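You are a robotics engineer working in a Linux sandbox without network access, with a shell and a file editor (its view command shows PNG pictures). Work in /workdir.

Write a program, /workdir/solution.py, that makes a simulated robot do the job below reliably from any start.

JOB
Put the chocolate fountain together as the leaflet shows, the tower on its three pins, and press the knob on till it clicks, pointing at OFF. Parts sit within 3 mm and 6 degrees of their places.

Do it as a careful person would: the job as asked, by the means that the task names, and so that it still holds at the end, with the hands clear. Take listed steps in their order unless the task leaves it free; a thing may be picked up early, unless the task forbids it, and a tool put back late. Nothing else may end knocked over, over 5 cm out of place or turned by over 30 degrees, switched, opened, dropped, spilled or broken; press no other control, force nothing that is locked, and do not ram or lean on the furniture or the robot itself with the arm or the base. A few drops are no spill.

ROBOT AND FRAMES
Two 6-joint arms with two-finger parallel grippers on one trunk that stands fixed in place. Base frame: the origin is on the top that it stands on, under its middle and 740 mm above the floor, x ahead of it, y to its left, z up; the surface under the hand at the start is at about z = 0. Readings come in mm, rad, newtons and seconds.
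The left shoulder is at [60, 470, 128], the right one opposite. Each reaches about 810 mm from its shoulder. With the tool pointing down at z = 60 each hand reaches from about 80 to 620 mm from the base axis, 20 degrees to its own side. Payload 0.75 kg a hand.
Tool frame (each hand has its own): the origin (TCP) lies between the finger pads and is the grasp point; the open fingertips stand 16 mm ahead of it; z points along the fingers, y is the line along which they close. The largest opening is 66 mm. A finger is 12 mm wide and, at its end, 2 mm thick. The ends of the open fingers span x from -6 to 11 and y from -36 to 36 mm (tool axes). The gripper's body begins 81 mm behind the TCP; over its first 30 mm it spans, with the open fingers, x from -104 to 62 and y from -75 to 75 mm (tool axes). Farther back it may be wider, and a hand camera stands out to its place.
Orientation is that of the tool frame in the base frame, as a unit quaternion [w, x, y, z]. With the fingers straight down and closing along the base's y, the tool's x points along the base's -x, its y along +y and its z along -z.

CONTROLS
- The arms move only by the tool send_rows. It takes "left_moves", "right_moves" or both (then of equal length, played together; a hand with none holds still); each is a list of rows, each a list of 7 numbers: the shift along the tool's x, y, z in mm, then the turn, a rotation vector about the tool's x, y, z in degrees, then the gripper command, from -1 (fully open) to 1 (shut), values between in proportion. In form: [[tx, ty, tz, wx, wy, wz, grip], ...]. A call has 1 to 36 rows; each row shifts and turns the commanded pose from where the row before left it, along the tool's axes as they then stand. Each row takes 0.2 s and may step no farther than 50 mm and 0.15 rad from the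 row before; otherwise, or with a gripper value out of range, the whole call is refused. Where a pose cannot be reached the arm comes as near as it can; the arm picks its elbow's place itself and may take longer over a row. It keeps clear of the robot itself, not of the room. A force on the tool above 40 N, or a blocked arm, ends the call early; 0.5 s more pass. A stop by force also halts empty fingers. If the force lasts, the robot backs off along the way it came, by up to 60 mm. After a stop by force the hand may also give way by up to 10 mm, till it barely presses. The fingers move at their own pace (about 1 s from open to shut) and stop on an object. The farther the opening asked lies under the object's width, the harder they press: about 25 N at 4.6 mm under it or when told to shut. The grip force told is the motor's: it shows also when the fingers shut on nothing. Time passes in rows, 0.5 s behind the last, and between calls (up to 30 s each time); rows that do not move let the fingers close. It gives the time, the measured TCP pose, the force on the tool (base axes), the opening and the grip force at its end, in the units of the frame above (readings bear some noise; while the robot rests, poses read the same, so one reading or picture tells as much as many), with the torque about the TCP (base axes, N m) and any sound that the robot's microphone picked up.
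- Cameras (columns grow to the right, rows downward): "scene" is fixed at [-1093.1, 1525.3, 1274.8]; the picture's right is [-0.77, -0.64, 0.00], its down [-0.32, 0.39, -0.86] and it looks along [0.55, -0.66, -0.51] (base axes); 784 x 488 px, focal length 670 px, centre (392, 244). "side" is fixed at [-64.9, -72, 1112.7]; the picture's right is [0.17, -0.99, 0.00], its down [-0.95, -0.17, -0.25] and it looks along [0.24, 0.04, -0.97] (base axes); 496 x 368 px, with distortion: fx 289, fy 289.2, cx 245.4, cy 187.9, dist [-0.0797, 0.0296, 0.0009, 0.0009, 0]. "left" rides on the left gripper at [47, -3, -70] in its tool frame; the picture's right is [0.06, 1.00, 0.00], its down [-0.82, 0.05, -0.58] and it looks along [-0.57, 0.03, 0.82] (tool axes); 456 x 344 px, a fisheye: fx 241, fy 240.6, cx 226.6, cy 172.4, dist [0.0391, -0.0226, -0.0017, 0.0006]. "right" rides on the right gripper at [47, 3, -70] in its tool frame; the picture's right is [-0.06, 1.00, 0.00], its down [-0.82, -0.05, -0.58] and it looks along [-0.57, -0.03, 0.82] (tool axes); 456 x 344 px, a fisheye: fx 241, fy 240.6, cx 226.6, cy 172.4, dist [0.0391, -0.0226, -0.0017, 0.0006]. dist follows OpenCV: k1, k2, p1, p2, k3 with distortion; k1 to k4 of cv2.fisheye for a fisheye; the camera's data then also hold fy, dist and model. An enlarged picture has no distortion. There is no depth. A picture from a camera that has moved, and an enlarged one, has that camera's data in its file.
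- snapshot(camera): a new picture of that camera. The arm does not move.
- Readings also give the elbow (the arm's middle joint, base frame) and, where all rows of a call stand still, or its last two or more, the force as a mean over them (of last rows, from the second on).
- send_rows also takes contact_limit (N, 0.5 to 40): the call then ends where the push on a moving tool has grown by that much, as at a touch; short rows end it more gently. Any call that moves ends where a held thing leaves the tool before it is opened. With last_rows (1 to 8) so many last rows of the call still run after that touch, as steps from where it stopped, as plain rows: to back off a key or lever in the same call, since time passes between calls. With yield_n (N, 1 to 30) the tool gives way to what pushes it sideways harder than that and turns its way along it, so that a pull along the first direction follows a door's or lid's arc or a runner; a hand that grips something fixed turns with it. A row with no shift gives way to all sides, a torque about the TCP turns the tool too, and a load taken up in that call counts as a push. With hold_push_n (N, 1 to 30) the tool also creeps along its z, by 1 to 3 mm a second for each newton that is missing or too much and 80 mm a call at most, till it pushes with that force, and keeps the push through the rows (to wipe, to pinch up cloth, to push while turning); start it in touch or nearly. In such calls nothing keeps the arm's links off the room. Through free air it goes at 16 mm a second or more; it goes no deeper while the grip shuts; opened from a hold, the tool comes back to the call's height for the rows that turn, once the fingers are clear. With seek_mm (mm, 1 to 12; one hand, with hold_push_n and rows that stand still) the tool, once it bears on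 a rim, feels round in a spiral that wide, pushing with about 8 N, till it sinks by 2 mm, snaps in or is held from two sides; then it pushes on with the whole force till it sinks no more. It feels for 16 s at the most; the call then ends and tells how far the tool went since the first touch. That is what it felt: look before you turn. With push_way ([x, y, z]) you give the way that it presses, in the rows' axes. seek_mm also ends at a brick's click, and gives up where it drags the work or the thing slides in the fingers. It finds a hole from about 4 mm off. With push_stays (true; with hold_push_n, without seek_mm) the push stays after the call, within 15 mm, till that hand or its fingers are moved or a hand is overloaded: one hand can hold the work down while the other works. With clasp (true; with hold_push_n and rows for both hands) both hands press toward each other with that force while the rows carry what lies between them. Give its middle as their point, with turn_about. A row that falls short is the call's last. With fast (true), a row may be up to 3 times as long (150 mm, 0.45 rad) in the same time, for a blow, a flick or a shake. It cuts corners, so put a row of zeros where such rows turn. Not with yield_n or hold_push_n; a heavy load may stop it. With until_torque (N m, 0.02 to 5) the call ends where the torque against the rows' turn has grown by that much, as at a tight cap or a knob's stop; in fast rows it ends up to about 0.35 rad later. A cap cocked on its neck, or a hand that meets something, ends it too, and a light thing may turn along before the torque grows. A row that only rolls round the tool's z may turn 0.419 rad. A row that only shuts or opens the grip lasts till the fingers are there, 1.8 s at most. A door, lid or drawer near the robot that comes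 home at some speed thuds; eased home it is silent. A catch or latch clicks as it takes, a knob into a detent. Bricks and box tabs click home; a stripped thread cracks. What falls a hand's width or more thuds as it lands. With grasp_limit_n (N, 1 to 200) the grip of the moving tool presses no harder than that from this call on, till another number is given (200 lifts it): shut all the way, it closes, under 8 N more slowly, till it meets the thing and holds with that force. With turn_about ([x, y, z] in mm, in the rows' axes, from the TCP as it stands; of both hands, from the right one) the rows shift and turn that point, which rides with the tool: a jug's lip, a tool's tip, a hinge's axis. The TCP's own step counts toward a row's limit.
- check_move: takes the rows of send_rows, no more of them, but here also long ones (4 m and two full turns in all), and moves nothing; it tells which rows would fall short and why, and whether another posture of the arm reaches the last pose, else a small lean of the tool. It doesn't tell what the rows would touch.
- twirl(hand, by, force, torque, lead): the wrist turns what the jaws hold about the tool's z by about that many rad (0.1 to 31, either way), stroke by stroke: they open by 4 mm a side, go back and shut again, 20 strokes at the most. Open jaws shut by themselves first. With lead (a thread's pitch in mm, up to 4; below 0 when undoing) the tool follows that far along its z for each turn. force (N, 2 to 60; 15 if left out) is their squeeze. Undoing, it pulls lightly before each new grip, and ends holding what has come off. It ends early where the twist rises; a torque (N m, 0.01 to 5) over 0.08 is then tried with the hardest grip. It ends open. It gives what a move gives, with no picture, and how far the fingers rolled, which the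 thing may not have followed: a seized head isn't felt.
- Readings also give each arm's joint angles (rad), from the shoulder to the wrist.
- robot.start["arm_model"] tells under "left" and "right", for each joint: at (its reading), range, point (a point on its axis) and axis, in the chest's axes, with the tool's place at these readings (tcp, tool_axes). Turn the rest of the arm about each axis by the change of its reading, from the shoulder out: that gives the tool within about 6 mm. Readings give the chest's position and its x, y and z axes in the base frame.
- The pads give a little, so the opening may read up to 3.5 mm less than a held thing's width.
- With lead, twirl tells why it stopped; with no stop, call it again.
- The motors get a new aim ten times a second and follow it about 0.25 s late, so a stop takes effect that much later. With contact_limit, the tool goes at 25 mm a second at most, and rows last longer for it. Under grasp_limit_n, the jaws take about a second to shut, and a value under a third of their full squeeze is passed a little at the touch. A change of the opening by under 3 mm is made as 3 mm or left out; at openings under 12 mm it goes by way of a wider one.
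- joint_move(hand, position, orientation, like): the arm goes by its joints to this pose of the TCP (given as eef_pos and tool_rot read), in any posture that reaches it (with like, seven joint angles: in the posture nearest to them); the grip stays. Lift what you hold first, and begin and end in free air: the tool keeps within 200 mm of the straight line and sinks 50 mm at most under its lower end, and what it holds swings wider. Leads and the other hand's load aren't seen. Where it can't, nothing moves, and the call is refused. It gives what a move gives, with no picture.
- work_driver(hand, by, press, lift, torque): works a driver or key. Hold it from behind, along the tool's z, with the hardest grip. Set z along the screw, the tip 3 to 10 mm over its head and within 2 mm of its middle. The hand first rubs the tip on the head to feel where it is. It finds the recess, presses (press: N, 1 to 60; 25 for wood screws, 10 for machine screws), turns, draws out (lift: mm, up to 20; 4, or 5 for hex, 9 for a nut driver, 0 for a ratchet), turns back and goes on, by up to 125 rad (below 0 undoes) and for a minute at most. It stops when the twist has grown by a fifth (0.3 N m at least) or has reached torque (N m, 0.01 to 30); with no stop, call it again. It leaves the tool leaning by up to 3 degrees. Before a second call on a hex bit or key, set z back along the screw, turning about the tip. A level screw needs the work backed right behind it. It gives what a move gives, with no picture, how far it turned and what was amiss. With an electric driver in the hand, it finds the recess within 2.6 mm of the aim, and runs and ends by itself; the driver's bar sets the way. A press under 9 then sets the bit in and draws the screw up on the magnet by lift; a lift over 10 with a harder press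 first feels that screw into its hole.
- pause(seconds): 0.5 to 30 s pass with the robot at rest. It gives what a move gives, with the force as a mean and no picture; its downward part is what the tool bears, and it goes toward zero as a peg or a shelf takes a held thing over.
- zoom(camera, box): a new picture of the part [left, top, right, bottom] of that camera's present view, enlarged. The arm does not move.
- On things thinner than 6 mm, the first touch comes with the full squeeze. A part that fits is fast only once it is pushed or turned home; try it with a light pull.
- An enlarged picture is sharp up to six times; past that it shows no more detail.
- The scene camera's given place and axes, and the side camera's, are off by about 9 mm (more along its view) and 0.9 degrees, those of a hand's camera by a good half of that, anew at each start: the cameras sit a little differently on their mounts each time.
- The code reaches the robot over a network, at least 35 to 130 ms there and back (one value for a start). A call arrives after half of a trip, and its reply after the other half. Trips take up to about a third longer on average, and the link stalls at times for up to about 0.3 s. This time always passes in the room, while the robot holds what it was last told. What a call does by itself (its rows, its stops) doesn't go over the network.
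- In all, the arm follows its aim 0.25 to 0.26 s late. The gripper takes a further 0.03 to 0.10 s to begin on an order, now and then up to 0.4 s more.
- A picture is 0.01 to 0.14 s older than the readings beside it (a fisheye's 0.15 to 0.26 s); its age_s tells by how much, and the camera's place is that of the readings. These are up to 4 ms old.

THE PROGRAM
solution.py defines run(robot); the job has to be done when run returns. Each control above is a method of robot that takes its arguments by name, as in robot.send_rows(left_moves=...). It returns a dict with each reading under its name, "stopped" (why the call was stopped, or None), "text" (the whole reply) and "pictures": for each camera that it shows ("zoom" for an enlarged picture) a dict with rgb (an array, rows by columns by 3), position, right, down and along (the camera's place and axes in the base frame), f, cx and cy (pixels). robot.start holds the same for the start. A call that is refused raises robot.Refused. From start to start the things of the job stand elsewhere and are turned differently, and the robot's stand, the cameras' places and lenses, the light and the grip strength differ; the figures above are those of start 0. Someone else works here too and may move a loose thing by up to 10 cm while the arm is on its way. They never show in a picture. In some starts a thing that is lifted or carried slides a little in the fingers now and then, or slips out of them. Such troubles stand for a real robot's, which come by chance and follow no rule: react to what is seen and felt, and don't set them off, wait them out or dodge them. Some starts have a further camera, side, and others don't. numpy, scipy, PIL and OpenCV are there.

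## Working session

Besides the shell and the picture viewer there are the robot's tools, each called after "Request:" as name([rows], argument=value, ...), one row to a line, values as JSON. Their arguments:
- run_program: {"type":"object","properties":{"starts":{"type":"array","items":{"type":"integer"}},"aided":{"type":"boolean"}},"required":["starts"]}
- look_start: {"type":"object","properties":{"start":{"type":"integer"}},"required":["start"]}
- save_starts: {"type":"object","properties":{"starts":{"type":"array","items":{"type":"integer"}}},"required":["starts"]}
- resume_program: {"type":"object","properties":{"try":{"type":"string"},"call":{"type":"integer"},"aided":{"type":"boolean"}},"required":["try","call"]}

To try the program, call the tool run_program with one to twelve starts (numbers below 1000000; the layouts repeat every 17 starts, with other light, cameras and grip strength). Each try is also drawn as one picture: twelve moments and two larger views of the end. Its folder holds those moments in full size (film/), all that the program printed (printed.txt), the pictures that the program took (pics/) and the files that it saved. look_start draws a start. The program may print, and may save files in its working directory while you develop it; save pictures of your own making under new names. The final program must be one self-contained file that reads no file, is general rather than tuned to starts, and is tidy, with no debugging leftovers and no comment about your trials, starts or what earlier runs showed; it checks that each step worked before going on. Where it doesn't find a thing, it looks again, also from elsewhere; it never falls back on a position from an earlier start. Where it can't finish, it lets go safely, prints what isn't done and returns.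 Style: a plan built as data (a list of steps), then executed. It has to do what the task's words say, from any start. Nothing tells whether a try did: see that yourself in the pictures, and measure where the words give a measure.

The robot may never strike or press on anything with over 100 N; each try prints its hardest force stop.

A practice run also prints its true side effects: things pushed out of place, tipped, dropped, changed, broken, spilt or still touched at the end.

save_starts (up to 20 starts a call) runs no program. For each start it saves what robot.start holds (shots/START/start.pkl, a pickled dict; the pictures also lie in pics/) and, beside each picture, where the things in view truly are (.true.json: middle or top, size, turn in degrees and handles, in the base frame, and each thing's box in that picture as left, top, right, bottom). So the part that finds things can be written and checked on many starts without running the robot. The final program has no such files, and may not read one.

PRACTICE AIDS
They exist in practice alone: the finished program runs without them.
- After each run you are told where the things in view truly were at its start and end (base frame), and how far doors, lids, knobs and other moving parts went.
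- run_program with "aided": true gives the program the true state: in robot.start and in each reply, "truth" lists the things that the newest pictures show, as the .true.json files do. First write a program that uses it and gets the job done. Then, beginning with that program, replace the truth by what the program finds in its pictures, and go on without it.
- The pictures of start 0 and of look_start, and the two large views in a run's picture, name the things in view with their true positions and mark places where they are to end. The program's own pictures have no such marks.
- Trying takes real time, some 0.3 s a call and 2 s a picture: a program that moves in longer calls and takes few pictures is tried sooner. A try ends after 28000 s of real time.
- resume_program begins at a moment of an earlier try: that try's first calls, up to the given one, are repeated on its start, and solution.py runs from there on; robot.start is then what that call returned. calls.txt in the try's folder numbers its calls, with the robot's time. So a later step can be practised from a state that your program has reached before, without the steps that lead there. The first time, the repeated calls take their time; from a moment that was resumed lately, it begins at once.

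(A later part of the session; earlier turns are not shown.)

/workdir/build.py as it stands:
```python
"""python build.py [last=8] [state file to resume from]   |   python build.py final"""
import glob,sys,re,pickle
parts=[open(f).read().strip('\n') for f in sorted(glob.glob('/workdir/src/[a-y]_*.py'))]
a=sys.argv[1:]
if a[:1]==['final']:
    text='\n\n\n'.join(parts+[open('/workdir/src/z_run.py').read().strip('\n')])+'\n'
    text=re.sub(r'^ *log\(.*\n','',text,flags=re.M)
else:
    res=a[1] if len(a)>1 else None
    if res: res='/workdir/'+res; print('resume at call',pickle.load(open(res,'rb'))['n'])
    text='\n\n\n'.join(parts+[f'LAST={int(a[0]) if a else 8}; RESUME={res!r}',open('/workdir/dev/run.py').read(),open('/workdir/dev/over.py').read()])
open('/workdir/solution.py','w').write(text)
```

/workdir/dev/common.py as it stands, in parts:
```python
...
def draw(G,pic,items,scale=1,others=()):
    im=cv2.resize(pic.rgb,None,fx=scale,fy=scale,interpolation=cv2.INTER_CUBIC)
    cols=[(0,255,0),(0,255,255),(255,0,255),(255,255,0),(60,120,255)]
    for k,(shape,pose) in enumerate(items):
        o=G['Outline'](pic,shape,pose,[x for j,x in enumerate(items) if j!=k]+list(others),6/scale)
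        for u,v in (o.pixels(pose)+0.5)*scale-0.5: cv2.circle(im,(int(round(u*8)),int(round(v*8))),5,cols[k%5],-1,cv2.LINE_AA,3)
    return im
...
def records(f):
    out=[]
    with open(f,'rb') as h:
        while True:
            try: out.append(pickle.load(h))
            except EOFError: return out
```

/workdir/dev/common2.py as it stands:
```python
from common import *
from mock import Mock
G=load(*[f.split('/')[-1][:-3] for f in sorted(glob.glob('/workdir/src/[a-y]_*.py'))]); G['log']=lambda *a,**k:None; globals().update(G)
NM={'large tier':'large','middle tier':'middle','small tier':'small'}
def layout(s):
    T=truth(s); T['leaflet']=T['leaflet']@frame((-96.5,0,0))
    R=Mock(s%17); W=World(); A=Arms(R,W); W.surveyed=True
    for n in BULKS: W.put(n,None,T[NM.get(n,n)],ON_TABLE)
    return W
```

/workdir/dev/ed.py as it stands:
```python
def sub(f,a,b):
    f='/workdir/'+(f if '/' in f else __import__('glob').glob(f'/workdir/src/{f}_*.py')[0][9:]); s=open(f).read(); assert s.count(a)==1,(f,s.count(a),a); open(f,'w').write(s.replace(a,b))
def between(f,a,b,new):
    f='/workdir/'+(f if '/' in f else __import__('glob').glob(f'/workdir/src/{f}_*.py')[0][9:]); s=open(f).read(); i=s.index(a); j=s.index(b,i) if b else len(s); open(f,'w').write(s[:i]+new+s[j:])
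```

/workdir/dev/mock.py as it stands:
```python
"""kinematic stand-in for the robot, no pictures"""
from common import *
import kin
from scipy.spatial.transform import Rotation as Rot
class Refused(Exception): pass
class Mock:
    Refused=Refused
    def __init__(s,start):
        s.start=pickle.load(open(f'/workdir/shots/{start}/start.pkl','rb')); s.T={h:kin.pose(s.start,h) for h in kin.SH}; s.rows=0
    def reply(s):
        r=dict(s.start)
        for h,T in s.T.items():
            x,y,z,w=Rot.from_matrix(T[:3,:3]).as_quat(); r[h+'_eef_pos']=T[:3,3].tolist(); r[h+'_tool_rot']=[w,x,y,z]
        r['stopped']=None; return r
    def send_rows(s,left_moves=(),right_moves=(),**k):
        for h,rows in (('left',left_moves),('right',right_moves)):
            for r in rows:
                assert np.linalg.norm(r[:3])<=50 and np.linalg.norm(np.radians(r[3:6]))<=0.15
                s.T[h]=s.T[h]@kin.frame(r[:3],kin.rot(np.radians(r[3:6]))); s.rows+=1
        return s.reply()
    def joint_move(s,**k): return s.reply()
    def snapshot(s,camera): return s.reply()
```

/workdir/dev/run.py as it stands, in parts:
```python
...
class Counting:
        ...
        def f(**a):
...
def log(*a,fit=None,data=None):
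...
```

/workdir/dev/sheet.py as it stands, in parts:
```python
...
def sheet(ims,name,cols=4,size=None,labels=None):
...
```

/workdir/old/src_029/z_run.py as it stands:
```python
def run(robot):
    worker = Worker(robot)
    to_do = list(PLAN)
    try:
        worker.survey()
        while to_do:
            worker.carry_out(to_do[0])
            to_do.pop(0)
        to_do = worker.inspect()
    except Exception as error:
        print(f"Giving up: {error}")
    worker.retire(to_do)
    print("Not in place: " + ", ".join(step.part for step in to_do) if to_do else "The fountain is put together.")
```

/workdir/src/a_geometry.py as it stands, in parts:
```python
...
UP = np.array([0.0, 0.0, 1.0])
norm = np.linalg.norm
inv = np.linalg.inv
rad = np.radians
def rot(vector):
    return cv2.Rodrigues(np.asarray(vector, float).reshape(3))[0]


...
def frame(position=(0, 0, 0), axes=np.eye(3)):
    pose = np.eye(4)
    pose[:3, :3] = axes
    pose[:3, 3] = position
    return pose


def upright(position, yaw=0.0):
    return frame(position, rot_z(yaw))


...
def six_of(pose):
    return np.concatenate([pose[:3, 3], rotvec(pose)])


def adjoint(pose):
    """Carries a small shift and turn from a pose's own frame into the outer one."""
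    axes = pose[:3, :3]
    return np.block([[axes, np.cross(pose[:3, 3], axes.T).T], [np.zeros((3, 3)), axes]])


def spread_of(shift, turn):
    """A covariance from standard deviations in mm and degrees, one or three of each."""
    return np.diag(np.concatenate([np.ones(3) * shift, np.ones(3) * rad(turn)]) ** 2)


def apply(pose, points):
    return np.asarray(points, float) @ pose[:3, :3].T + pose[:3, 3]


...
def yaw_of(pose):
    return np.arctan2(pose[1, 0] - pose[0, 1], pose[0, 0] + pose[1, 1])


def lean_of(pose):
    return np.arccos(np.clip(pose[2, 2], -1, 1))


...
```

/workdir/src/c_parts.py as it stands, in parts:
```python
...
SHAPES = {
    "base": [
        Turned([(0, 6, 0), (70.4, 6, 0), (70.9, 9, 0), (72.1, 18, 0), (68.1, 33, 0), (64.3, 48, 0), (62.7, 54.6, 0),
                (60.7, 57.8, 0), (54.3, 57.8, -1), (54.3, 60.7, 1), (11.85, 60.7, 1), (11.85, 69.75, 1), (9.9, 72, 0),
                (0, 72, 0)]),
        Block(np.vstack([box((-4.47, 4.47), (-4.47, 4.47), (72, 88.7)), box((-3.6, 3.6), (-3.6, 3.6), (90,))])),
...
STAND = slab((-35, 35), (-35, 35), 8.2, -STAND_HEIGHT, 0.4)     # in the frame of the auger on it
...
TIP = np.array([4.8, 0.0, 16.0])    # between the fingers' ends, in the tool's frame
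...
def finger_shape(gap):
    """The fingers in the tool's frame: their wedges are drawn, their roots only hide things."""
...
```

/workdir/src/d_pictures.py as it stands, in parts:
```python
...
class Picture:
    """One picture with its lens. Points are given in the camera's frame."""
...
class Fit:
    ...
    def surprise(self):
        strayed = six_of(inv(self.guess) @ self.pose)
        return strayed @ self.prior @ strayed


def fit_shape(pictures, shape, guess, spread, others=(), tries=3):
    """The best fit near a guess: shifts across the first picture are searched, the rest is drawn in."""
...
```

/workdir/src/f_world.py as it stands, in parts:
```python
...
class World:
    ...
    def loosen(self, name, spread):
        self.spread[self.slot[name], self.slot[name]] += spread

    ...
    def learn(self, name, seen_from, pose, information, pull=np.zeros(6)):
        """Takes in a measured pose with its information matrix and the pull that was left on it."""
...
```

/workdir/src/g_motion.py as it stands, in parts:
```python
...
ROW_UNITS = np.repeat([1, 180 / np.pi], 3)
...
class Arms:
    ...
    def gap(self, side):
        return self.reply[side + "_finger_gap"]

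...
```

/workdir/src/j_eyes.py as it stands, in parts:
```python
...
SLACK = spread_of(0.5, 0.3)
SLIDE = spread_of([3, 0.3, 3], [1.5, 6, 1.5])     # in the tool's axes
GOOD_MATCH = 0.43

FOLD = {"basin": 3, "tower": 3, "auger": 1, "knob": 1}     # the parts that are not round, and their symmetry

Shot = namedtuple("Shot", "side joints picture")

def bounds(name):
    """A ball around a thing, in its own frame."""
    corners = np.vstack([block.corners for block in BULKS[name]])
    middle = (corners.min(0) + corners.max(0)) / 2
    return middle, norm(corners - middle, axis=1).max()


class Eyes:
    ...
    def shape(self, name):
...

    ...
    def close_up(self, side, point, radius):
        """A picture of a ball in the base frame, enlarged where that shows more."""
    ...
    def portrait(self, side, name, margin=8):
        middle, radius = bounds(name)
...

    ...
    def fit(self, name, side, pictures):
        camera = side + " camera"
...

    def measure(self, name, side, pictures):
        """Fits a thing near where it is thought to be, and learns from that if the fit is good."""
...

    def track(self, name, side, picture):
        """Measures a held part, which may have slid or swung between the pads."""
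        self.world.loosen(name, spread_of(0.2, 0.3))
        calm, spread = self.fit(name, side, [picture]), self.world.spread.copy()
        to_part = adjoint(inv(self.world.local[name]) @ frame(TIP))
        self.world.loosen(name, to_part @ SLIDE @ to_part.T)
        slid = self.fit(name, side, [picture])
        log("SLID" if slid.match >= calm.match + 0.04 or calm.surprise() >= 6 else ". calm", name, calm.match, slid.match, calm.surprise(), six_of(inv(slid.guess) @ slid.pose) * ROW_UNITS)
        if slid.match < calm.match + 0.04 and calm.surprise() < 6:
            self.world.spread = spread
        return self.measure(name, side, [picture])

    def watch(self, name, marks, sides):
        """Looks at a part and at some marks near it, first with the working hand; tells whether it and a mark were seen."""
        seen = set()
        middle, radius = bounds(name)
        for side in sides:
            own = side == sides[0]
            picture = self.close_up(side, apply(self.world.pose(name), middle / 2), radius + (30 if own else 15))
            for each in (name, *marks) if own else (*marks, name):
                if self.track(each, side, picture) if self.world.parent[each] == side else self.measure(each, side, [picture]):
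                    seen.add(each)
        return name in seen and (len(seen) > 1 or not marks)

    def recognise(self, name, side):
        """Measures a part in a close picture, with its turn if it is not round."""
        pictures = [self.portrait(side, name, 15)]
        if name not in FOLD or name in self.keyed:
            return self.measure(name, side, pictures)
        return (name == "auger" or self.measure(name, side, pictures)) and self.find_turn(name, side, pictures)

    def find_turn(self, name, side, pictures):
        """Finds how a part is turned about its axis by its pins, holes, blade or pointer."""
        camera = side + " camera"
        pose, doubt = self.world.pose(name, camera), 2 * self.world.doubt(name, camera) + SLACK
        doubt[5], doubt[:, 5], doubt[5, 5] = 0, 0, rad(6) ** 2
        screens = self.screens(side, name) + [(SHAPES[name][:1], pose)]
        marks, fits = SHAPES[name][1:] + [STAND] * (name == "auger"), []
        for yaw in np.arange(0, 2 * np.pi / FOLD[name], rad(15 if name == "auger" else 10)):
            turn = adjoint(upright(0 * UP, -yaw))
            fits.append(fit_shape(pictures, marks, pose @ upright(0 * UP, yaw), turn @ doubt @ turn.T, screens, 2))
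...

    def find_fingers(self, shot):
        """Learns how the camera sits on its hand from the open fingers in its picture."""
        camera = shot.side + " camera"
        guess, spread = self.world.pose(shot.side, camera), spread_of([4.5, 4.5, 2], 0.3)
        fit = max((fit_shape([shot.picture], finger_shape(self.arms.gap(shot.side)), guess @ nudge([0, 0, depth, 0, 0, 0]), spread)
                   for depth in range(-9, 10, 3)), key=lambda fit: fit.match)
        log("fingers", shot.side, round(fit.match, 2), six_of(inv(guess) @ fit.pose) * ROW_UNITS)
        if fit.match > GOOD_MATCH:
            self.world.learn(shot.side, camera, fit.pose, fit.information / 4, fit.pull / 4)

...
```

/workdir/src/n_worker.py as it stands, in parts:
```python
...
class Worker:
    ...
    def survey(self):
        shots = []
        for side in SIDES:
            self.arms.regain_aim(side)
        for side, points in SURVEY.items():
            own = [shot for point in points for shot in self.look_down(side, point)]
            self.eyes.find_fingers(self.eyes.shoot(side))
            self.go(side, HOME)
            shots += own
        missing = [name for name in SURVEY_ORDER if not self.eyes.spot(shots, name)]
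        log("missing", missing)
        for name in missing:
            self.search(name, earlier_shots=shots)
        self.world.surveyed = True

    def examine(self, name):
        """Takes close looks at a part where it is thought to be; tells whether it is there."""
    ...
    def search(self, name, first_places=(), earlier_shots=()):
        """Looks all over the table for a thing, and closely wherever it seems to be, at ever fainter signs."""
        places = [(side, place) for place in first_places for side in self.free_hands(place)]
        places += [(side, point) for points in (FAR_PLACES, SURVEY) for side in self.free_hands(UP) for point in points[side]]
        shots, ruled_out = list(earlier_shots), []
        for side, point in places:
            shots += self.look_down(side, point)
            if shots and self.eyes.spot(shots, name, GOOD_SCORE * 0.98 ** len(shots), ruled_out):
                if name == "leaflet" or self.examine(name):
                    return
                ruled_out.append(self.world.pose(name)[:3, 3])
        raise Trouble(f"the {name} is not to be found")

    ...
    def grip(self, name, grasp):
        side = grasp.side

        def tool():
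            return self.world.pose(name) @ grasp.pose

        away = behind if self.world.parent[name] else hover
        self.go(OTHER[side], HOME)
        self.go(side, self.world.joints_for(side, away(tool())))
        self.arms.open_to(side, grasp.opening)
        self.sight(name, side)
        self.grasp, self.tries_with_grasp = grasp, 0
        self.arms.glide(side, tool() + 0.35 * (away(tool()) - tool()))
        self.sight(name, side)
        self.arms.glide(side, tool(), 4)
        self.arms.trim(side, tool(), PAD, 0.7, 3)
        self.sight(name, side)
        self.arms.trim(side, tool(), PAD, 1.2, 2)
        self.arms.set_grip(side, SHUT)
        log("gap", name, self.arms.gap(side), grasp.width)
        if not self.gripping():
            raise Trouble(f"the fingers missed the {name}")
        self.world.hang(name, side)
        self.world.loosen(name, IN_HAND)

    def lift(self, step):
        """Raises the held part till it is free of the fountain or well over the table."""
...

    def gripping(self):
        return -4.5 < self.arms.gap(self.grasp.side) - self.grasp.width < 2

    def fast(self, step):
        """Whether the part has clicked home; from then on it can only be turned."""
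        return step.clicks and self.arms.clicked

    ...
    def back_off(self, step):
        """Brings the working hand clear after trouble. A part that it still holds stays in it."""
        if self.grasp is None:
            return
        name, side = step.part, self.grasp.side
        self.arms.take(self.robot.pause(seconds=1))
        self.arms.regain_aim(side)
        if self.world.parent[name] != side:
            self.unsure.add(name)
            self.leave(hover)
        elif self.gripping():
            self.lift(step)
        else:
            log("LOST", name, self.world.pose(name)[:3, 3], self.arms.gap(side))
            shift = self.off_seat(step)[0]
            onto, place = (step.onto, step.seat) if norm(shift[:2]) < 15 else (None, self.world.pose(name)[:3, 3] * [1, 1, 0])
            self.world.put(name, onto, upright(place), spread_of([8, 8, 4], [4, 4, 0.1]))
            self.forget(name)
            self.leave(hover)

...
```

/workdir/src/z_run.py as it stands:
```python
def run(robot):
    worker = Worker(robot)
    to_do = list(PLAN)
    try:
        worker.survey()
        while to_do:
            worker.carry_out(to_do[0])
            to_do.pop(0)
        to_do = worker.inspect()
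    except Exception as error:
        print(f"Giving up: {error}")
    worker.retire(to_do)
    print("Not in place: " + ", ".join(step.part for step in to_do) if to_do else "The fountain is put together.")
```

```bash
cd /workdir/dev; python - <<'E'
from ed import *
between('j','    def track(self','    def find_fingers','''    def track(self, name, side, picture):
        """Measures a held part, which may have slid or swung between the pads."""
        self.world.loosen(name, spread_of(0.2, 0.3))
        calm, spread = self.fit(name, side, [picture]), self.world.spread.copy()
        to_part = adjoint(inv(self.world.local[name]) @ frame(TIP))
        self.world.loosen(name, to_part @ SLIDE @ to_part.T)
        slid = self.fit(name, side, [picture])
        log("SLID" if slid.match >= calm.match + 0.04 or calm.surprise() >= 6 else ". calm", name, calm.match, slid.match, calm.surprise(), six_of(inv(slid.guess) @ slid.pose) * ROW_UNITS)
        if slid.match < GOOD_MATCH + 0.05:
            self.world.loosen(name, to_part @ SWING @ to_part.T)
            self.try_swings(name, side, picture)
        elif slid.match < calm.match + 0.04 and calm.surprise() < 6:
            self.world.spread = spread
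        return self.measure(name, side, [picture])

    def try_swings(self, name, side, picture):
        """Turns a held part about the pads in many ways, and keeps the one that fits best if it fits well."""
        start = self.world.local[name]
        options = [(GOOD_MATCH + 0.05, start)]
        for swing in product(rad([0, -18, 18]), repeat=3):
            self.world.local[name] = frame(TIP, rot(swing)) @ frame(-TIP) @ start
            options.append((self.fit(name, side, [picture]).match - 0.05 * norm(swing), self.world.local[name]))
        log("SWINGS", name, np.array([option[0] for option in options]))
        self.world.local[name] = max(options, key=lambda option: option[0])[1]

    def watch(self, name, marks, sides):
        """Looks at a part and at some marks near it, first with the working hand; tells whether it and a mark were seen."""
        seen = set()
        middle, radius = bounds(name)
        for side in sides:
            own = side == sides[0]
            picture = self.close_up(side, apply(self.world.pose(name), middle / 2), radius + (30 if own else 15))
            for each in (name, *marks) if own else (*marks, name):
                if self.track(each, side, picture) if self.world.parent[each] == side else self.measure(each, side, [picture]):
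                    seen.add(each)
            if name in ROLLING and name in seen:
                self.find_turn(name, side, rad(np.arange(-30, 31, 10)), 0.25)
        return name in seen and (len(seen) > 1 or not marks)

    def recognise(self, name, side):
        """Measures a part in a close picture, with its turn if it is not round."""
        pictures = [self.portrait(side, name, 15)]
        if name in FOLD and name not in self.keyed:
            placed = name == "auger" or self.measure(name, side, pictures)
            if not (placed and self.find_turn(name, side, np.arange(0, 2 * np.pi / FOLD[name], rad(10)))):
                return False
            self.keyed.add(name)
        return self.measure(name, side, pictures)

    def find_turn(self, name, side, yaws, reluctance=0.0):
        """Finds how a part is turned about its axis by its pins, holes, blade or pointer, trying from some turns."""
        camera = side + " camera"
        pose, doubt = self.world.pose(name, camera), 2 * self.world.doubt(name, camera) + SLACK
        doubt[5], doubt[:, 5], doubt[5, 5] = 0, 0, rad(6) ** 2
        picture = self.portrait(side, name, 15) if name == "auger" else self.close_up(side, apply(self.world.pose(name), 10 * UP), 45)
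        screens = self.screens(side, name) + [(SHAPES[name][:1], pose)]
        marks, fits = SHAPES[name][1:] + [STAND] * (name == "auger"), []
        for yaw in yaws:
            turn = adjoint(upright(0 * UP, -yaw))
            fits.append(fit_shape([picture], marks, pose @ upright(0 * UP, yaw), turn @ doubt @ turn.T, screens, 2))

        def merit(fit):
            return fit.match * min(1, fit.count / 20) - 0.003 * fit.surprise() - reluctance * abs(yaw_of(inv(pose) @ fit.pose))

        best = max(fits, key=merit)
        log("roll" if reluctance else "turn", name, side, np.array([fit.match for fit in fits]), best.count, merit(best), np.degrees(yaw_of(inv(pose) @ best.pose)), fit=best if best.count else None)
        if merit(best) < GOOD_MATCH:
            return False
        self.world.turn(name, yaw_of(inv(pose) @ best.pose))
        self.world.loosen(name, spread_of(0, [0, 0, 3]))
        self.world.learn(name, camera, best.pose, best.information, best.pull)
        return True

''')
sub('j','''SLIDE = spread_of([3, 0.3, 3], [1.5, 6, 1.5])     # in the tool's axes
''','''SLIDE = spread_of([3, 0.3, 3], [1.5, 6, 1.5])     # in the tool's axes
SWING = spread_of([3, 1.5, 3], 5)
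''')
sub('j','''Shot = namedtuple''','''ROLLING = ("tower", "knob")                                # those of them that can roll between the pads unnoticed

Shot = namedtuple''')
sub('j','''and their symmetry

ROLLING''','''and their symmetry
ROLLING''')
sub('n','''        elif self.gripping():
            self.lift(step)''','''        elif self.arms.gap(side) > self.grasp.width / 2:
            self.lift(step)''')
sub('n','''        if not self.gripping():
''','''        if not -4.5 < self.arms.gap(side) - grasp.width < 2:
''')
between('n','    def gripping(self)','    def fast(self','')
sub('n','''                if name == "leaflet" or self.examine(name):
''','''                if not self.world.surveyed or self.examine(name):
''')
sub('n','''            self.search(name, earlier_shots=shots)
''','''            self.search(name, earlier_shots=shots)
            self.unsure.add(name)
''')
E
cat > t27.py <<'E'
# replay the wide in-hand fit on a recorded picture
from common2 import *
R={r['k']:r for r in records('/workdir/runs/030_start316/fits.pkl')}
ims=[]
for k in (202,207):
    r=R[k]; p=Picture.__new__(Picture); p.rgb=cv2.imdecode(r['jpg'],1); p.size=np.array(p.rgb.shape[1::-1]); p.f,p.centre,p.bend,p.levels=r['f'],r['centre'],r['bend'],{}
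    oth=[(SHAPES[key] if isinstance(key,str) else finger_shape(key[0]),P) for key,P in r['others']]
    tool=R[k]['others'][1][1]; local=inv(tool)@r['guess']; A=adjoint(inv(local)@frame(TIP)); sp=2*A@(SLIDE+SWING)@A.T+SLACK; t=time.time()
    fits=[fit_shape([p],SHAPES['crown'],tool@frame(TIP,rot(s))@frame(-TIP)@local,sp,oth) for s in product(rad([0,-18,18]),repeat=3)]
    print(np.array([f.match for f in fits]),time.time()-t); b=max(fits,key=lambda f:f.match)
    print(six_of(frame(-TIP)@inv(tool)@b.pose@inv(local)@frame(TIP))*ROW_UNITS,np.degrees(lean_of(inv(r['guess'])@b.pose)))
    ims.append(draw(G,p,[(SHAPES['crown'],b.pose)],1,oth))
sheet(ims,'a',2)
E
python t27.py
```

```text
[0.37 0.76 0.32 0.33 0.3  0.26 0.36 0.51 0.27 0.31 0.35 0.26 0.27 0.29 0.26 0.25 0.43 0.27 0.76 0.77 0.39 0.3  0.26 0.31 0.57 0.53 0.37] 2.1122031211853027
[ -4.94  -2.61  -3.12  12.05   0.5  -13.74] 18.279172643249105
[0.46 0.59 0.27 0.39 0.33 0.38 0.53 0.27 0.32 0.53 0.59 0.27 0.36 0.39 0.38 0.42 0.33 0.28 0.59 0.59 0.46 0.39 0.33 0.39 0.26 0.35 0.46] 2.340972900390625
[-4.25 -3.8  -3.23 21.53 -0.76 -7.22] 19.39427017327296
```

View /workdir/v/a.png

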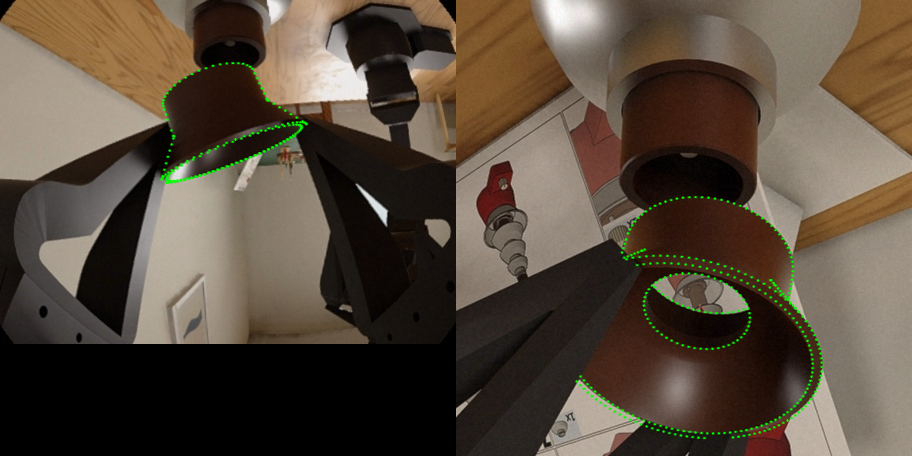

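```bash
cd /workdir; python build.py; wc -l src/*.py solution.py; ls runs | tail -12
```

```text
   110 src/a_geometry.py
   171 src/b_shapes.py
    94 src/c_parts.py
   204 src/d_pictures.py
    86 src/e_arm.py
   112 src/f_world.py
   161 src/g_motion.py
   119 src/h_planning.py
   135 src/i_spotting.py
   213 src/j_eyes.py
    22 src/k_plan.py
   145 src/m_grasps.py
   348 src/n_worker.py
    13 src/z_run.py
  2018 solution.py
  3951 total
029_start308
029_start309
029_start310
029_start311
030_start309
030_start310
030_start312
030_start313
030_start314
030_start315
030_start316
030_start320
```

```bash
cd /workdir; cat src/j_eyes.py src/k_plan.py
```

```text
# ----------------------------------------------------------------------------------------------
# Looking: every fit of a known thing improves the knowledge of the thing and of the arm
# ----------------------------------------------------------------------------------------------

ON_TABLE = spread_of([15, 15, 0.3], [0.2, 0.2, 6])
ROUND_ON_TABLE = spread_of([10, 10, 0.3], [0.2, 0.2, 0.1])
SLACK = spread_of(0.5, 0.3)
SLIDE = spread_of([3, 0.3, 3], [1.5, 6, 1.5])     # in the tool's axes
SWING = spread_of([3, 1.5, 3], 5)
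GOOD_MATCH = 0.43

FOLD = {"basin": 3, "tower": 3, "auger": 1, "knob": 1}     # the parts that are not round, and their symmetry
ROLLING = ("tower", "knob")                                # those of them that can roll between the pads unnoticed

Shot = namedtuple("Shot", "side joints picture")


def bounds(name):
    """A ball around a thing, in its own frame."""
    corners = np.vstack([block.corners for block in BULKS[name]])
    middle = (corners.min(0) + corners.max(0)) / 2
    return middle, norm(corners - middle, axis=1).max()


class Eyes:
    def __init__(self, robot, world, arms):
        self.robot, self.world, self.arms = robot, world, arms
        self.lens = {side: Picture(robot.start["pictures"][side]) for side in SIDES}
        self.keyed = {"base", "leaflet"}    # the things whose turn about their axis is known

    def things(self):
        return [name for name in SHAPES if name in self.world.slot]

    def shape(self, name):
        return SHAPES[name] + RIDGES.get(name, []) if name in self.keyed else SHAPES[name][:1]

    def shoot(self, side):
        return Shot(side, dict(self.world.joints), Picture(self.robot.snapshot(camera=side)["pictures"][side]))

    def close_up(self, side, point, radius):
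        """A picture of a ball in the base frame, enlarged where that shows more."""
        lens, seen = self.lens[side], apply(self.world.pose(None, side + " camera"), point)
        half = max(38, max(radius, 40) * lens.f[0] / norm(seen))
        if half > 125:
            return self.shoot(side).picture
        u, v = np.clip(lens.project(seen)[0], half, lens.size - half)
        reply = self.robot.zoom(camera=side, box=[round(a) for a in (u - half, v - half, u + half, v + half)])
        return Picture(reply["pictures"]["zoom"])

    def portrait(self, side, name, margin=8):
        middle, radius = bounds(name)
        return self.close_up(side, apply(self.world.pose(name), middle), radius + margin)

    def recall(self, joints):
        for side in SIDES:
            self.world.move_arm(side, joints[side])

    def screens(self, side, name):
        """The shapes that may hide a thing from a camera, with their poses."""
        camera = side + " camera"
        middle, radius = bounds(name)
        target = apply(self.world.pose(name, camera), middle)
        screens = [(finger_shape(self.arms.gap(each)) + (HAND_SHAPE if each != side else []), self.world.pose(each, camera))
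                   for each in SIDES]
        for other in self.things():
            pose, (middle, reach) = self.world.pose(other, camera), bounds(other)
            centre = apply(pose, middle)
            nearest = target * np.clip(centre @ target / (target @ target), 0, 1)
            if other != name and norm(centre - nearest) < radius + reach:
                screens.append((SHAPES[other], pose))
        return screens

    def fit(self, name, side, pictures):
        camera = side + " camera"
        return fit_shape(pictures, self.shape(name), self.world.pose(name, camera),
                         2 * self.world.doubt(name, camera) + SLACK, self.screens(side, name))

    def measure(self, name, side, pictures):
        """Fits a thing near where it is thought to be, and learns from that if the fit is good."""
        fit = self.fit(name, side, pictures)
        good = fit.match > GOOD_MATCH and fit.count >= 20 and fit.surprise() < 25
        log("measure", name, side, good, round(fit.match, 2), fit.count, round(fit.surprise(), 1), six_of(inv(fit.guess) @ fit.pose) * ROW_UNITS, fit=fit)
        if good:
            self.world.learn(name, side + " camera", fit.pose, fit.information, fit.pull)
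        return good

    def track(self, name, side, picture):
        """Measures a held part, which may have slid or swung between the pads."""
        self.world.loosen(name, spread_of(0.2, 0.3))
        calm, spread = self.fit(name, side, [picture]), self.world.spread.copy()
        to_part = adjoint(inv(self.world.local[name]) @ frame(TIP))
        self.world.loosen(name, to_part @ SLIDE @ to_part.T)
        slid = self.fit(name, side, [picture])
        log("SLID" if slid.match >= calm.match + 0.04 or calm.surprise() >= 6 else ". calm", name, calm.match, slid.match, calm.surprise(), six_of(inv(slid.guess) @ slid.pose) * ROW_UNITS)
        if slid.match < GOOD_MATCH + 0.05:
            self.world.loosen(name, to_part @ SWING @ to_part.T)
            self.try_swings(name, side, picture)
        elif slid.match < calm.match + 0.04 and calm.surprise() < 6:
            self.world.spread = spread
        return self.measure(name, side, [picture])

    def try_swings(self, name, side, picture):
        """Turns a held part about the pads in many ways, and keeps the one that fits best if it fits well."""
        start = self.world.local[name]
        options = [(GOOD_MATCH + 0.05, start)]
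        for swing in product(rad([0, -18, 18]), repeat=3):
            self.world.local[name] = frame(TIP, rot(swing)) @ frame(-TIP) @ start
            options.append((self.fit(name, side, [picture]).match - 0.05 * norm(swing), self.world.local[name]))
        log("SWINGS", name, np.array([option[0] for option in options]))
        self.world.local[name] = max(options, key=lambda option: option[0])[1]

    def watch(self, name, marks, sides):
        """Looks at a part and at some marks near it, first with the working hand; tells whether it and a mark were seen."""
        seen = set()
        middle, radius = bounds(name)
        for side in sides:
            own = side == sides[0]
            picture = self.close_up(side, apply(self.world.pose(name), middle / 2), radius + (30 if own else 15))
            for each in (name, *marks) if own else (*marks, name):
                if self.track(each, side, picture) if self.world.parent[each] == side else self.measure(each, side, [picture]):
                    seen.add(each)
            if name in ROLLING and name in seen:
                self.find_turn(name, side, rad(np.arange(-30, 31, 10)), 0.25)
        return name in seen and (len(seen) > 1 or not marks)

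    def recognise(self, name, side):
        """Measures a part in a close picture, with its turn if it is not round."""
        pictures = [self.portrait(side, name, 15)]
        if name in FOLD and name not in self.keyed:
            placed = name == "auger" or self.measure(name, side, pictures)
            if not (placed and self.find_turn(name, side, np.arange(0, 2 * np.pi / FOLD[name], rad(10)))):
                return False
            self.keyed.add(name)
        return self.measure(name, side, pictures)

    def find_turn(self, name, side, yaws, reluctance=0.0):
        """Finds how a part is turned about its axis by its pins, holes, blade or pointer, trying from some turns."""
        camera = side + " camera"
        pose, doubt = self.world.pose(name, camera), 2 * self.world.doubt(name, camera) + SLACK
        doubt[5], doubt[:, 5], doubt[5, 5] = 0, 0, rad(6) ** 2
        picture = self.portrait(side, name, 15) if name == "auger" else self.close_up(side, apply(self.world.pose(name), 10 * UP), 45)
        screens = self.screens(side, name) + [(SHAPES[name][:1], pose)]
        marks, fits = SHAPES[name][1:] + [STAND] * (name == "auger"), []
        for yaw in yaws:
            turn = adjoint(upright(0 * UP, -yaw))
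            fits.append(fit_shape([picture], marks, pose @ upright(0 * UP, yaw), turn @ doubt @ turn.T, screens, 2))

        def merit(fit):
            return fit.match * min(1, fit.count / 20) - 0.003 * fit.surprise() - reluctance * abs(yaw_of(inv(pose) @ fit.pose))

        best = max(fits, key=merit)
        log("roll" if reluctance else "turn", name, side, np.array([fit.match for fit in fits]), best.count, merit(best), np.degrees(yaw_of(inv(pose) @ best.pose)), fit=best if best.count else None)
        if merit(best) < GOOD_MATCH:
            return False
        self.world.turn(name, yaw_of(inv(pose) @ best.pose))
        self.world.loosen(name, spread_of(0, [0, 0, 3]))
        self.world.learn(name, camera, best.pose, best.information, best.pull)
        return True

    def find_fingers(self, shot):
        """Learns how the camera sits on its hand from the open fingers in its picture."""
        camera = shot.side + " camera"
        guess, spread = self.world.pose(shot.side, camera), spread_of([4.5, 4.5, 2], 0.3)
        fit = max((fit_shape([shot.picture], finger_shape(self.arms.gap(shot.side)), guess @ nudge([0, 0, depth, 0, 0, 0]), spread)
                   for depth in range(-9, 10, 3)), key=lambda fit: fit.match)
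        log("fingers", shot.side, round(fit.match, 2), six_of(inv(guess) @ fit.pose) * ROW_UNITS)
        if fit.match > GOOD_MATCH:
            self.world.learn(shot.side, camera, fit.pose, fit.information / 4, fit.pull / 4)

    def view(self, shot, name):
        """A picture to look for a thing in, without what the robot and the other known things cover."""
        camera = shot.side + " camera"
        covers = [(finger_shape(self.arms.gap(shot.side)), self.world.pose(shot.side, camera))]
        covers += [([block], self.world.pose(None, camera) @ pose) for pose, block in ROBOT_BULKS[:1]]
        covers += [(ARM_FOOT, self.world.pose(side + " shoulder", camera)) for side in SIDES]
        covers += [(BULKS[other], self.world.pose(other, camera)) for other in self.things() if other != name]
        return View(shot.picture, self.world.pose(camera), np.any([silhouette(shot.picture, *cover) for cover in covers], axis=0))

    def free_cells(self, name, ruled_out):
        """The cells where a part has room beside the other things, and which are not near a place ruled out."""
        cells = CELLS.reshape(-1, 3) + 5 * UP
        distances = [block.distance(apply(self.world.pose(None, other), cells)) - 0.7 * footprint(name)
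                     for other in self.things() if other != name and not self.world.parent[other] for block in BULKS[other]]
        distances += [norm(cells - place, axis=1) - 40 for place in (0 * UP, *ruled_out)]
        return np.min(distances, axis=0).reshape(CELLS.shape[:2]) > 0

    def in_each(self, shots):
        """Goes through earlier pictures with the arms as they were then."""
        now = dict(self.world.joints)
        for shot in shots:
            self.recall(shot.joints)
            yield shot
        self.recall(now)

    def spot(self, shots, name, least_score=GOOD_SCORE, ruled_out=()):
        """Looks for a thing anywhere on the table in some pictures; tells whether it was found."""
        views = [self.view(shot, name) for shot in self.in_each(shots)]
        score, pose = spot_leaflet(views) if name == "leaflet" else spot_part(views, name, self.free_cells(name, ruled_out))
        log("spot", name, score, pose[:3, 3])
        if score < least_score:
            return False
        self.world.put(name, None, pose, ON_TABLE if name == "base" else ROUND_ON_TABLE)
        self.keyed -= {name} - {"base", "leaflet"}
        if name == "auger":
            self.world.put("stand", None, shifted(pose, -STAND_HEIGHT * UP), ROUND_ON_TABLE)
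        elif name != "leaflet":     # print and blade would mislead the fit
            for shot in self.in_each(sorted(shots, key=lambda shot: self.slant(shot, name))):
                self.measure(name, shot.side, [shot.picture])
        return True

    def slant(self, shot, name):
        tool = self.world.local[shot.side + " shoulder"] @ links(shot.joints[shot.side])[2]
        return norm(self.world.pose(name)[:2, 3] - tool[:2, 3])
# ----------------------------------------------------------------------------------------------
# The leaflet's steps
# ----------------------------------------------------------------------------------------------

# A part goes onto another at a seat, in one of so many turns. It comes straight down from a height over
# the seat. At each gate (also a height) a hole meets what goes into it. Some parts are pressed till they click.
Step = namedtuple("Step", "part onto seat turns height gates clicks")
ANY = 36
PLAN = [
    Step("basin", "base", (0, 0, 61.8), 3, 40, (28.6, 10.4), False),
    Step("auger", "base", (0, 0, 72.0), 4, 30, (18.2,), False),
    Step("tower", "basin", (0, 0, 11.9), 3, 169, (158.4, 14), False),
    Step("large tier", "tower", (0, 0, 38.1), ANY, 136, (103.6, 37.9), False),
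    Step("middle tier", "tower", (0, 0, 80.0), ANY, 98, (65.7, 34), False),
    Step("small tier", "tower", (0, 0, 118.0), ANY, 64, (31.7,), False),
    Step("crown", "tower", (0, 0, 154), ANY, 24, (12,), False),
    Step("knob", "base", (*SHAFT[:2], 30.3), 1, 22, (11.3,), True),
]


def seats(step):
    return [upright(step.seat, yaw) for yaw in around(step.turns)]
```

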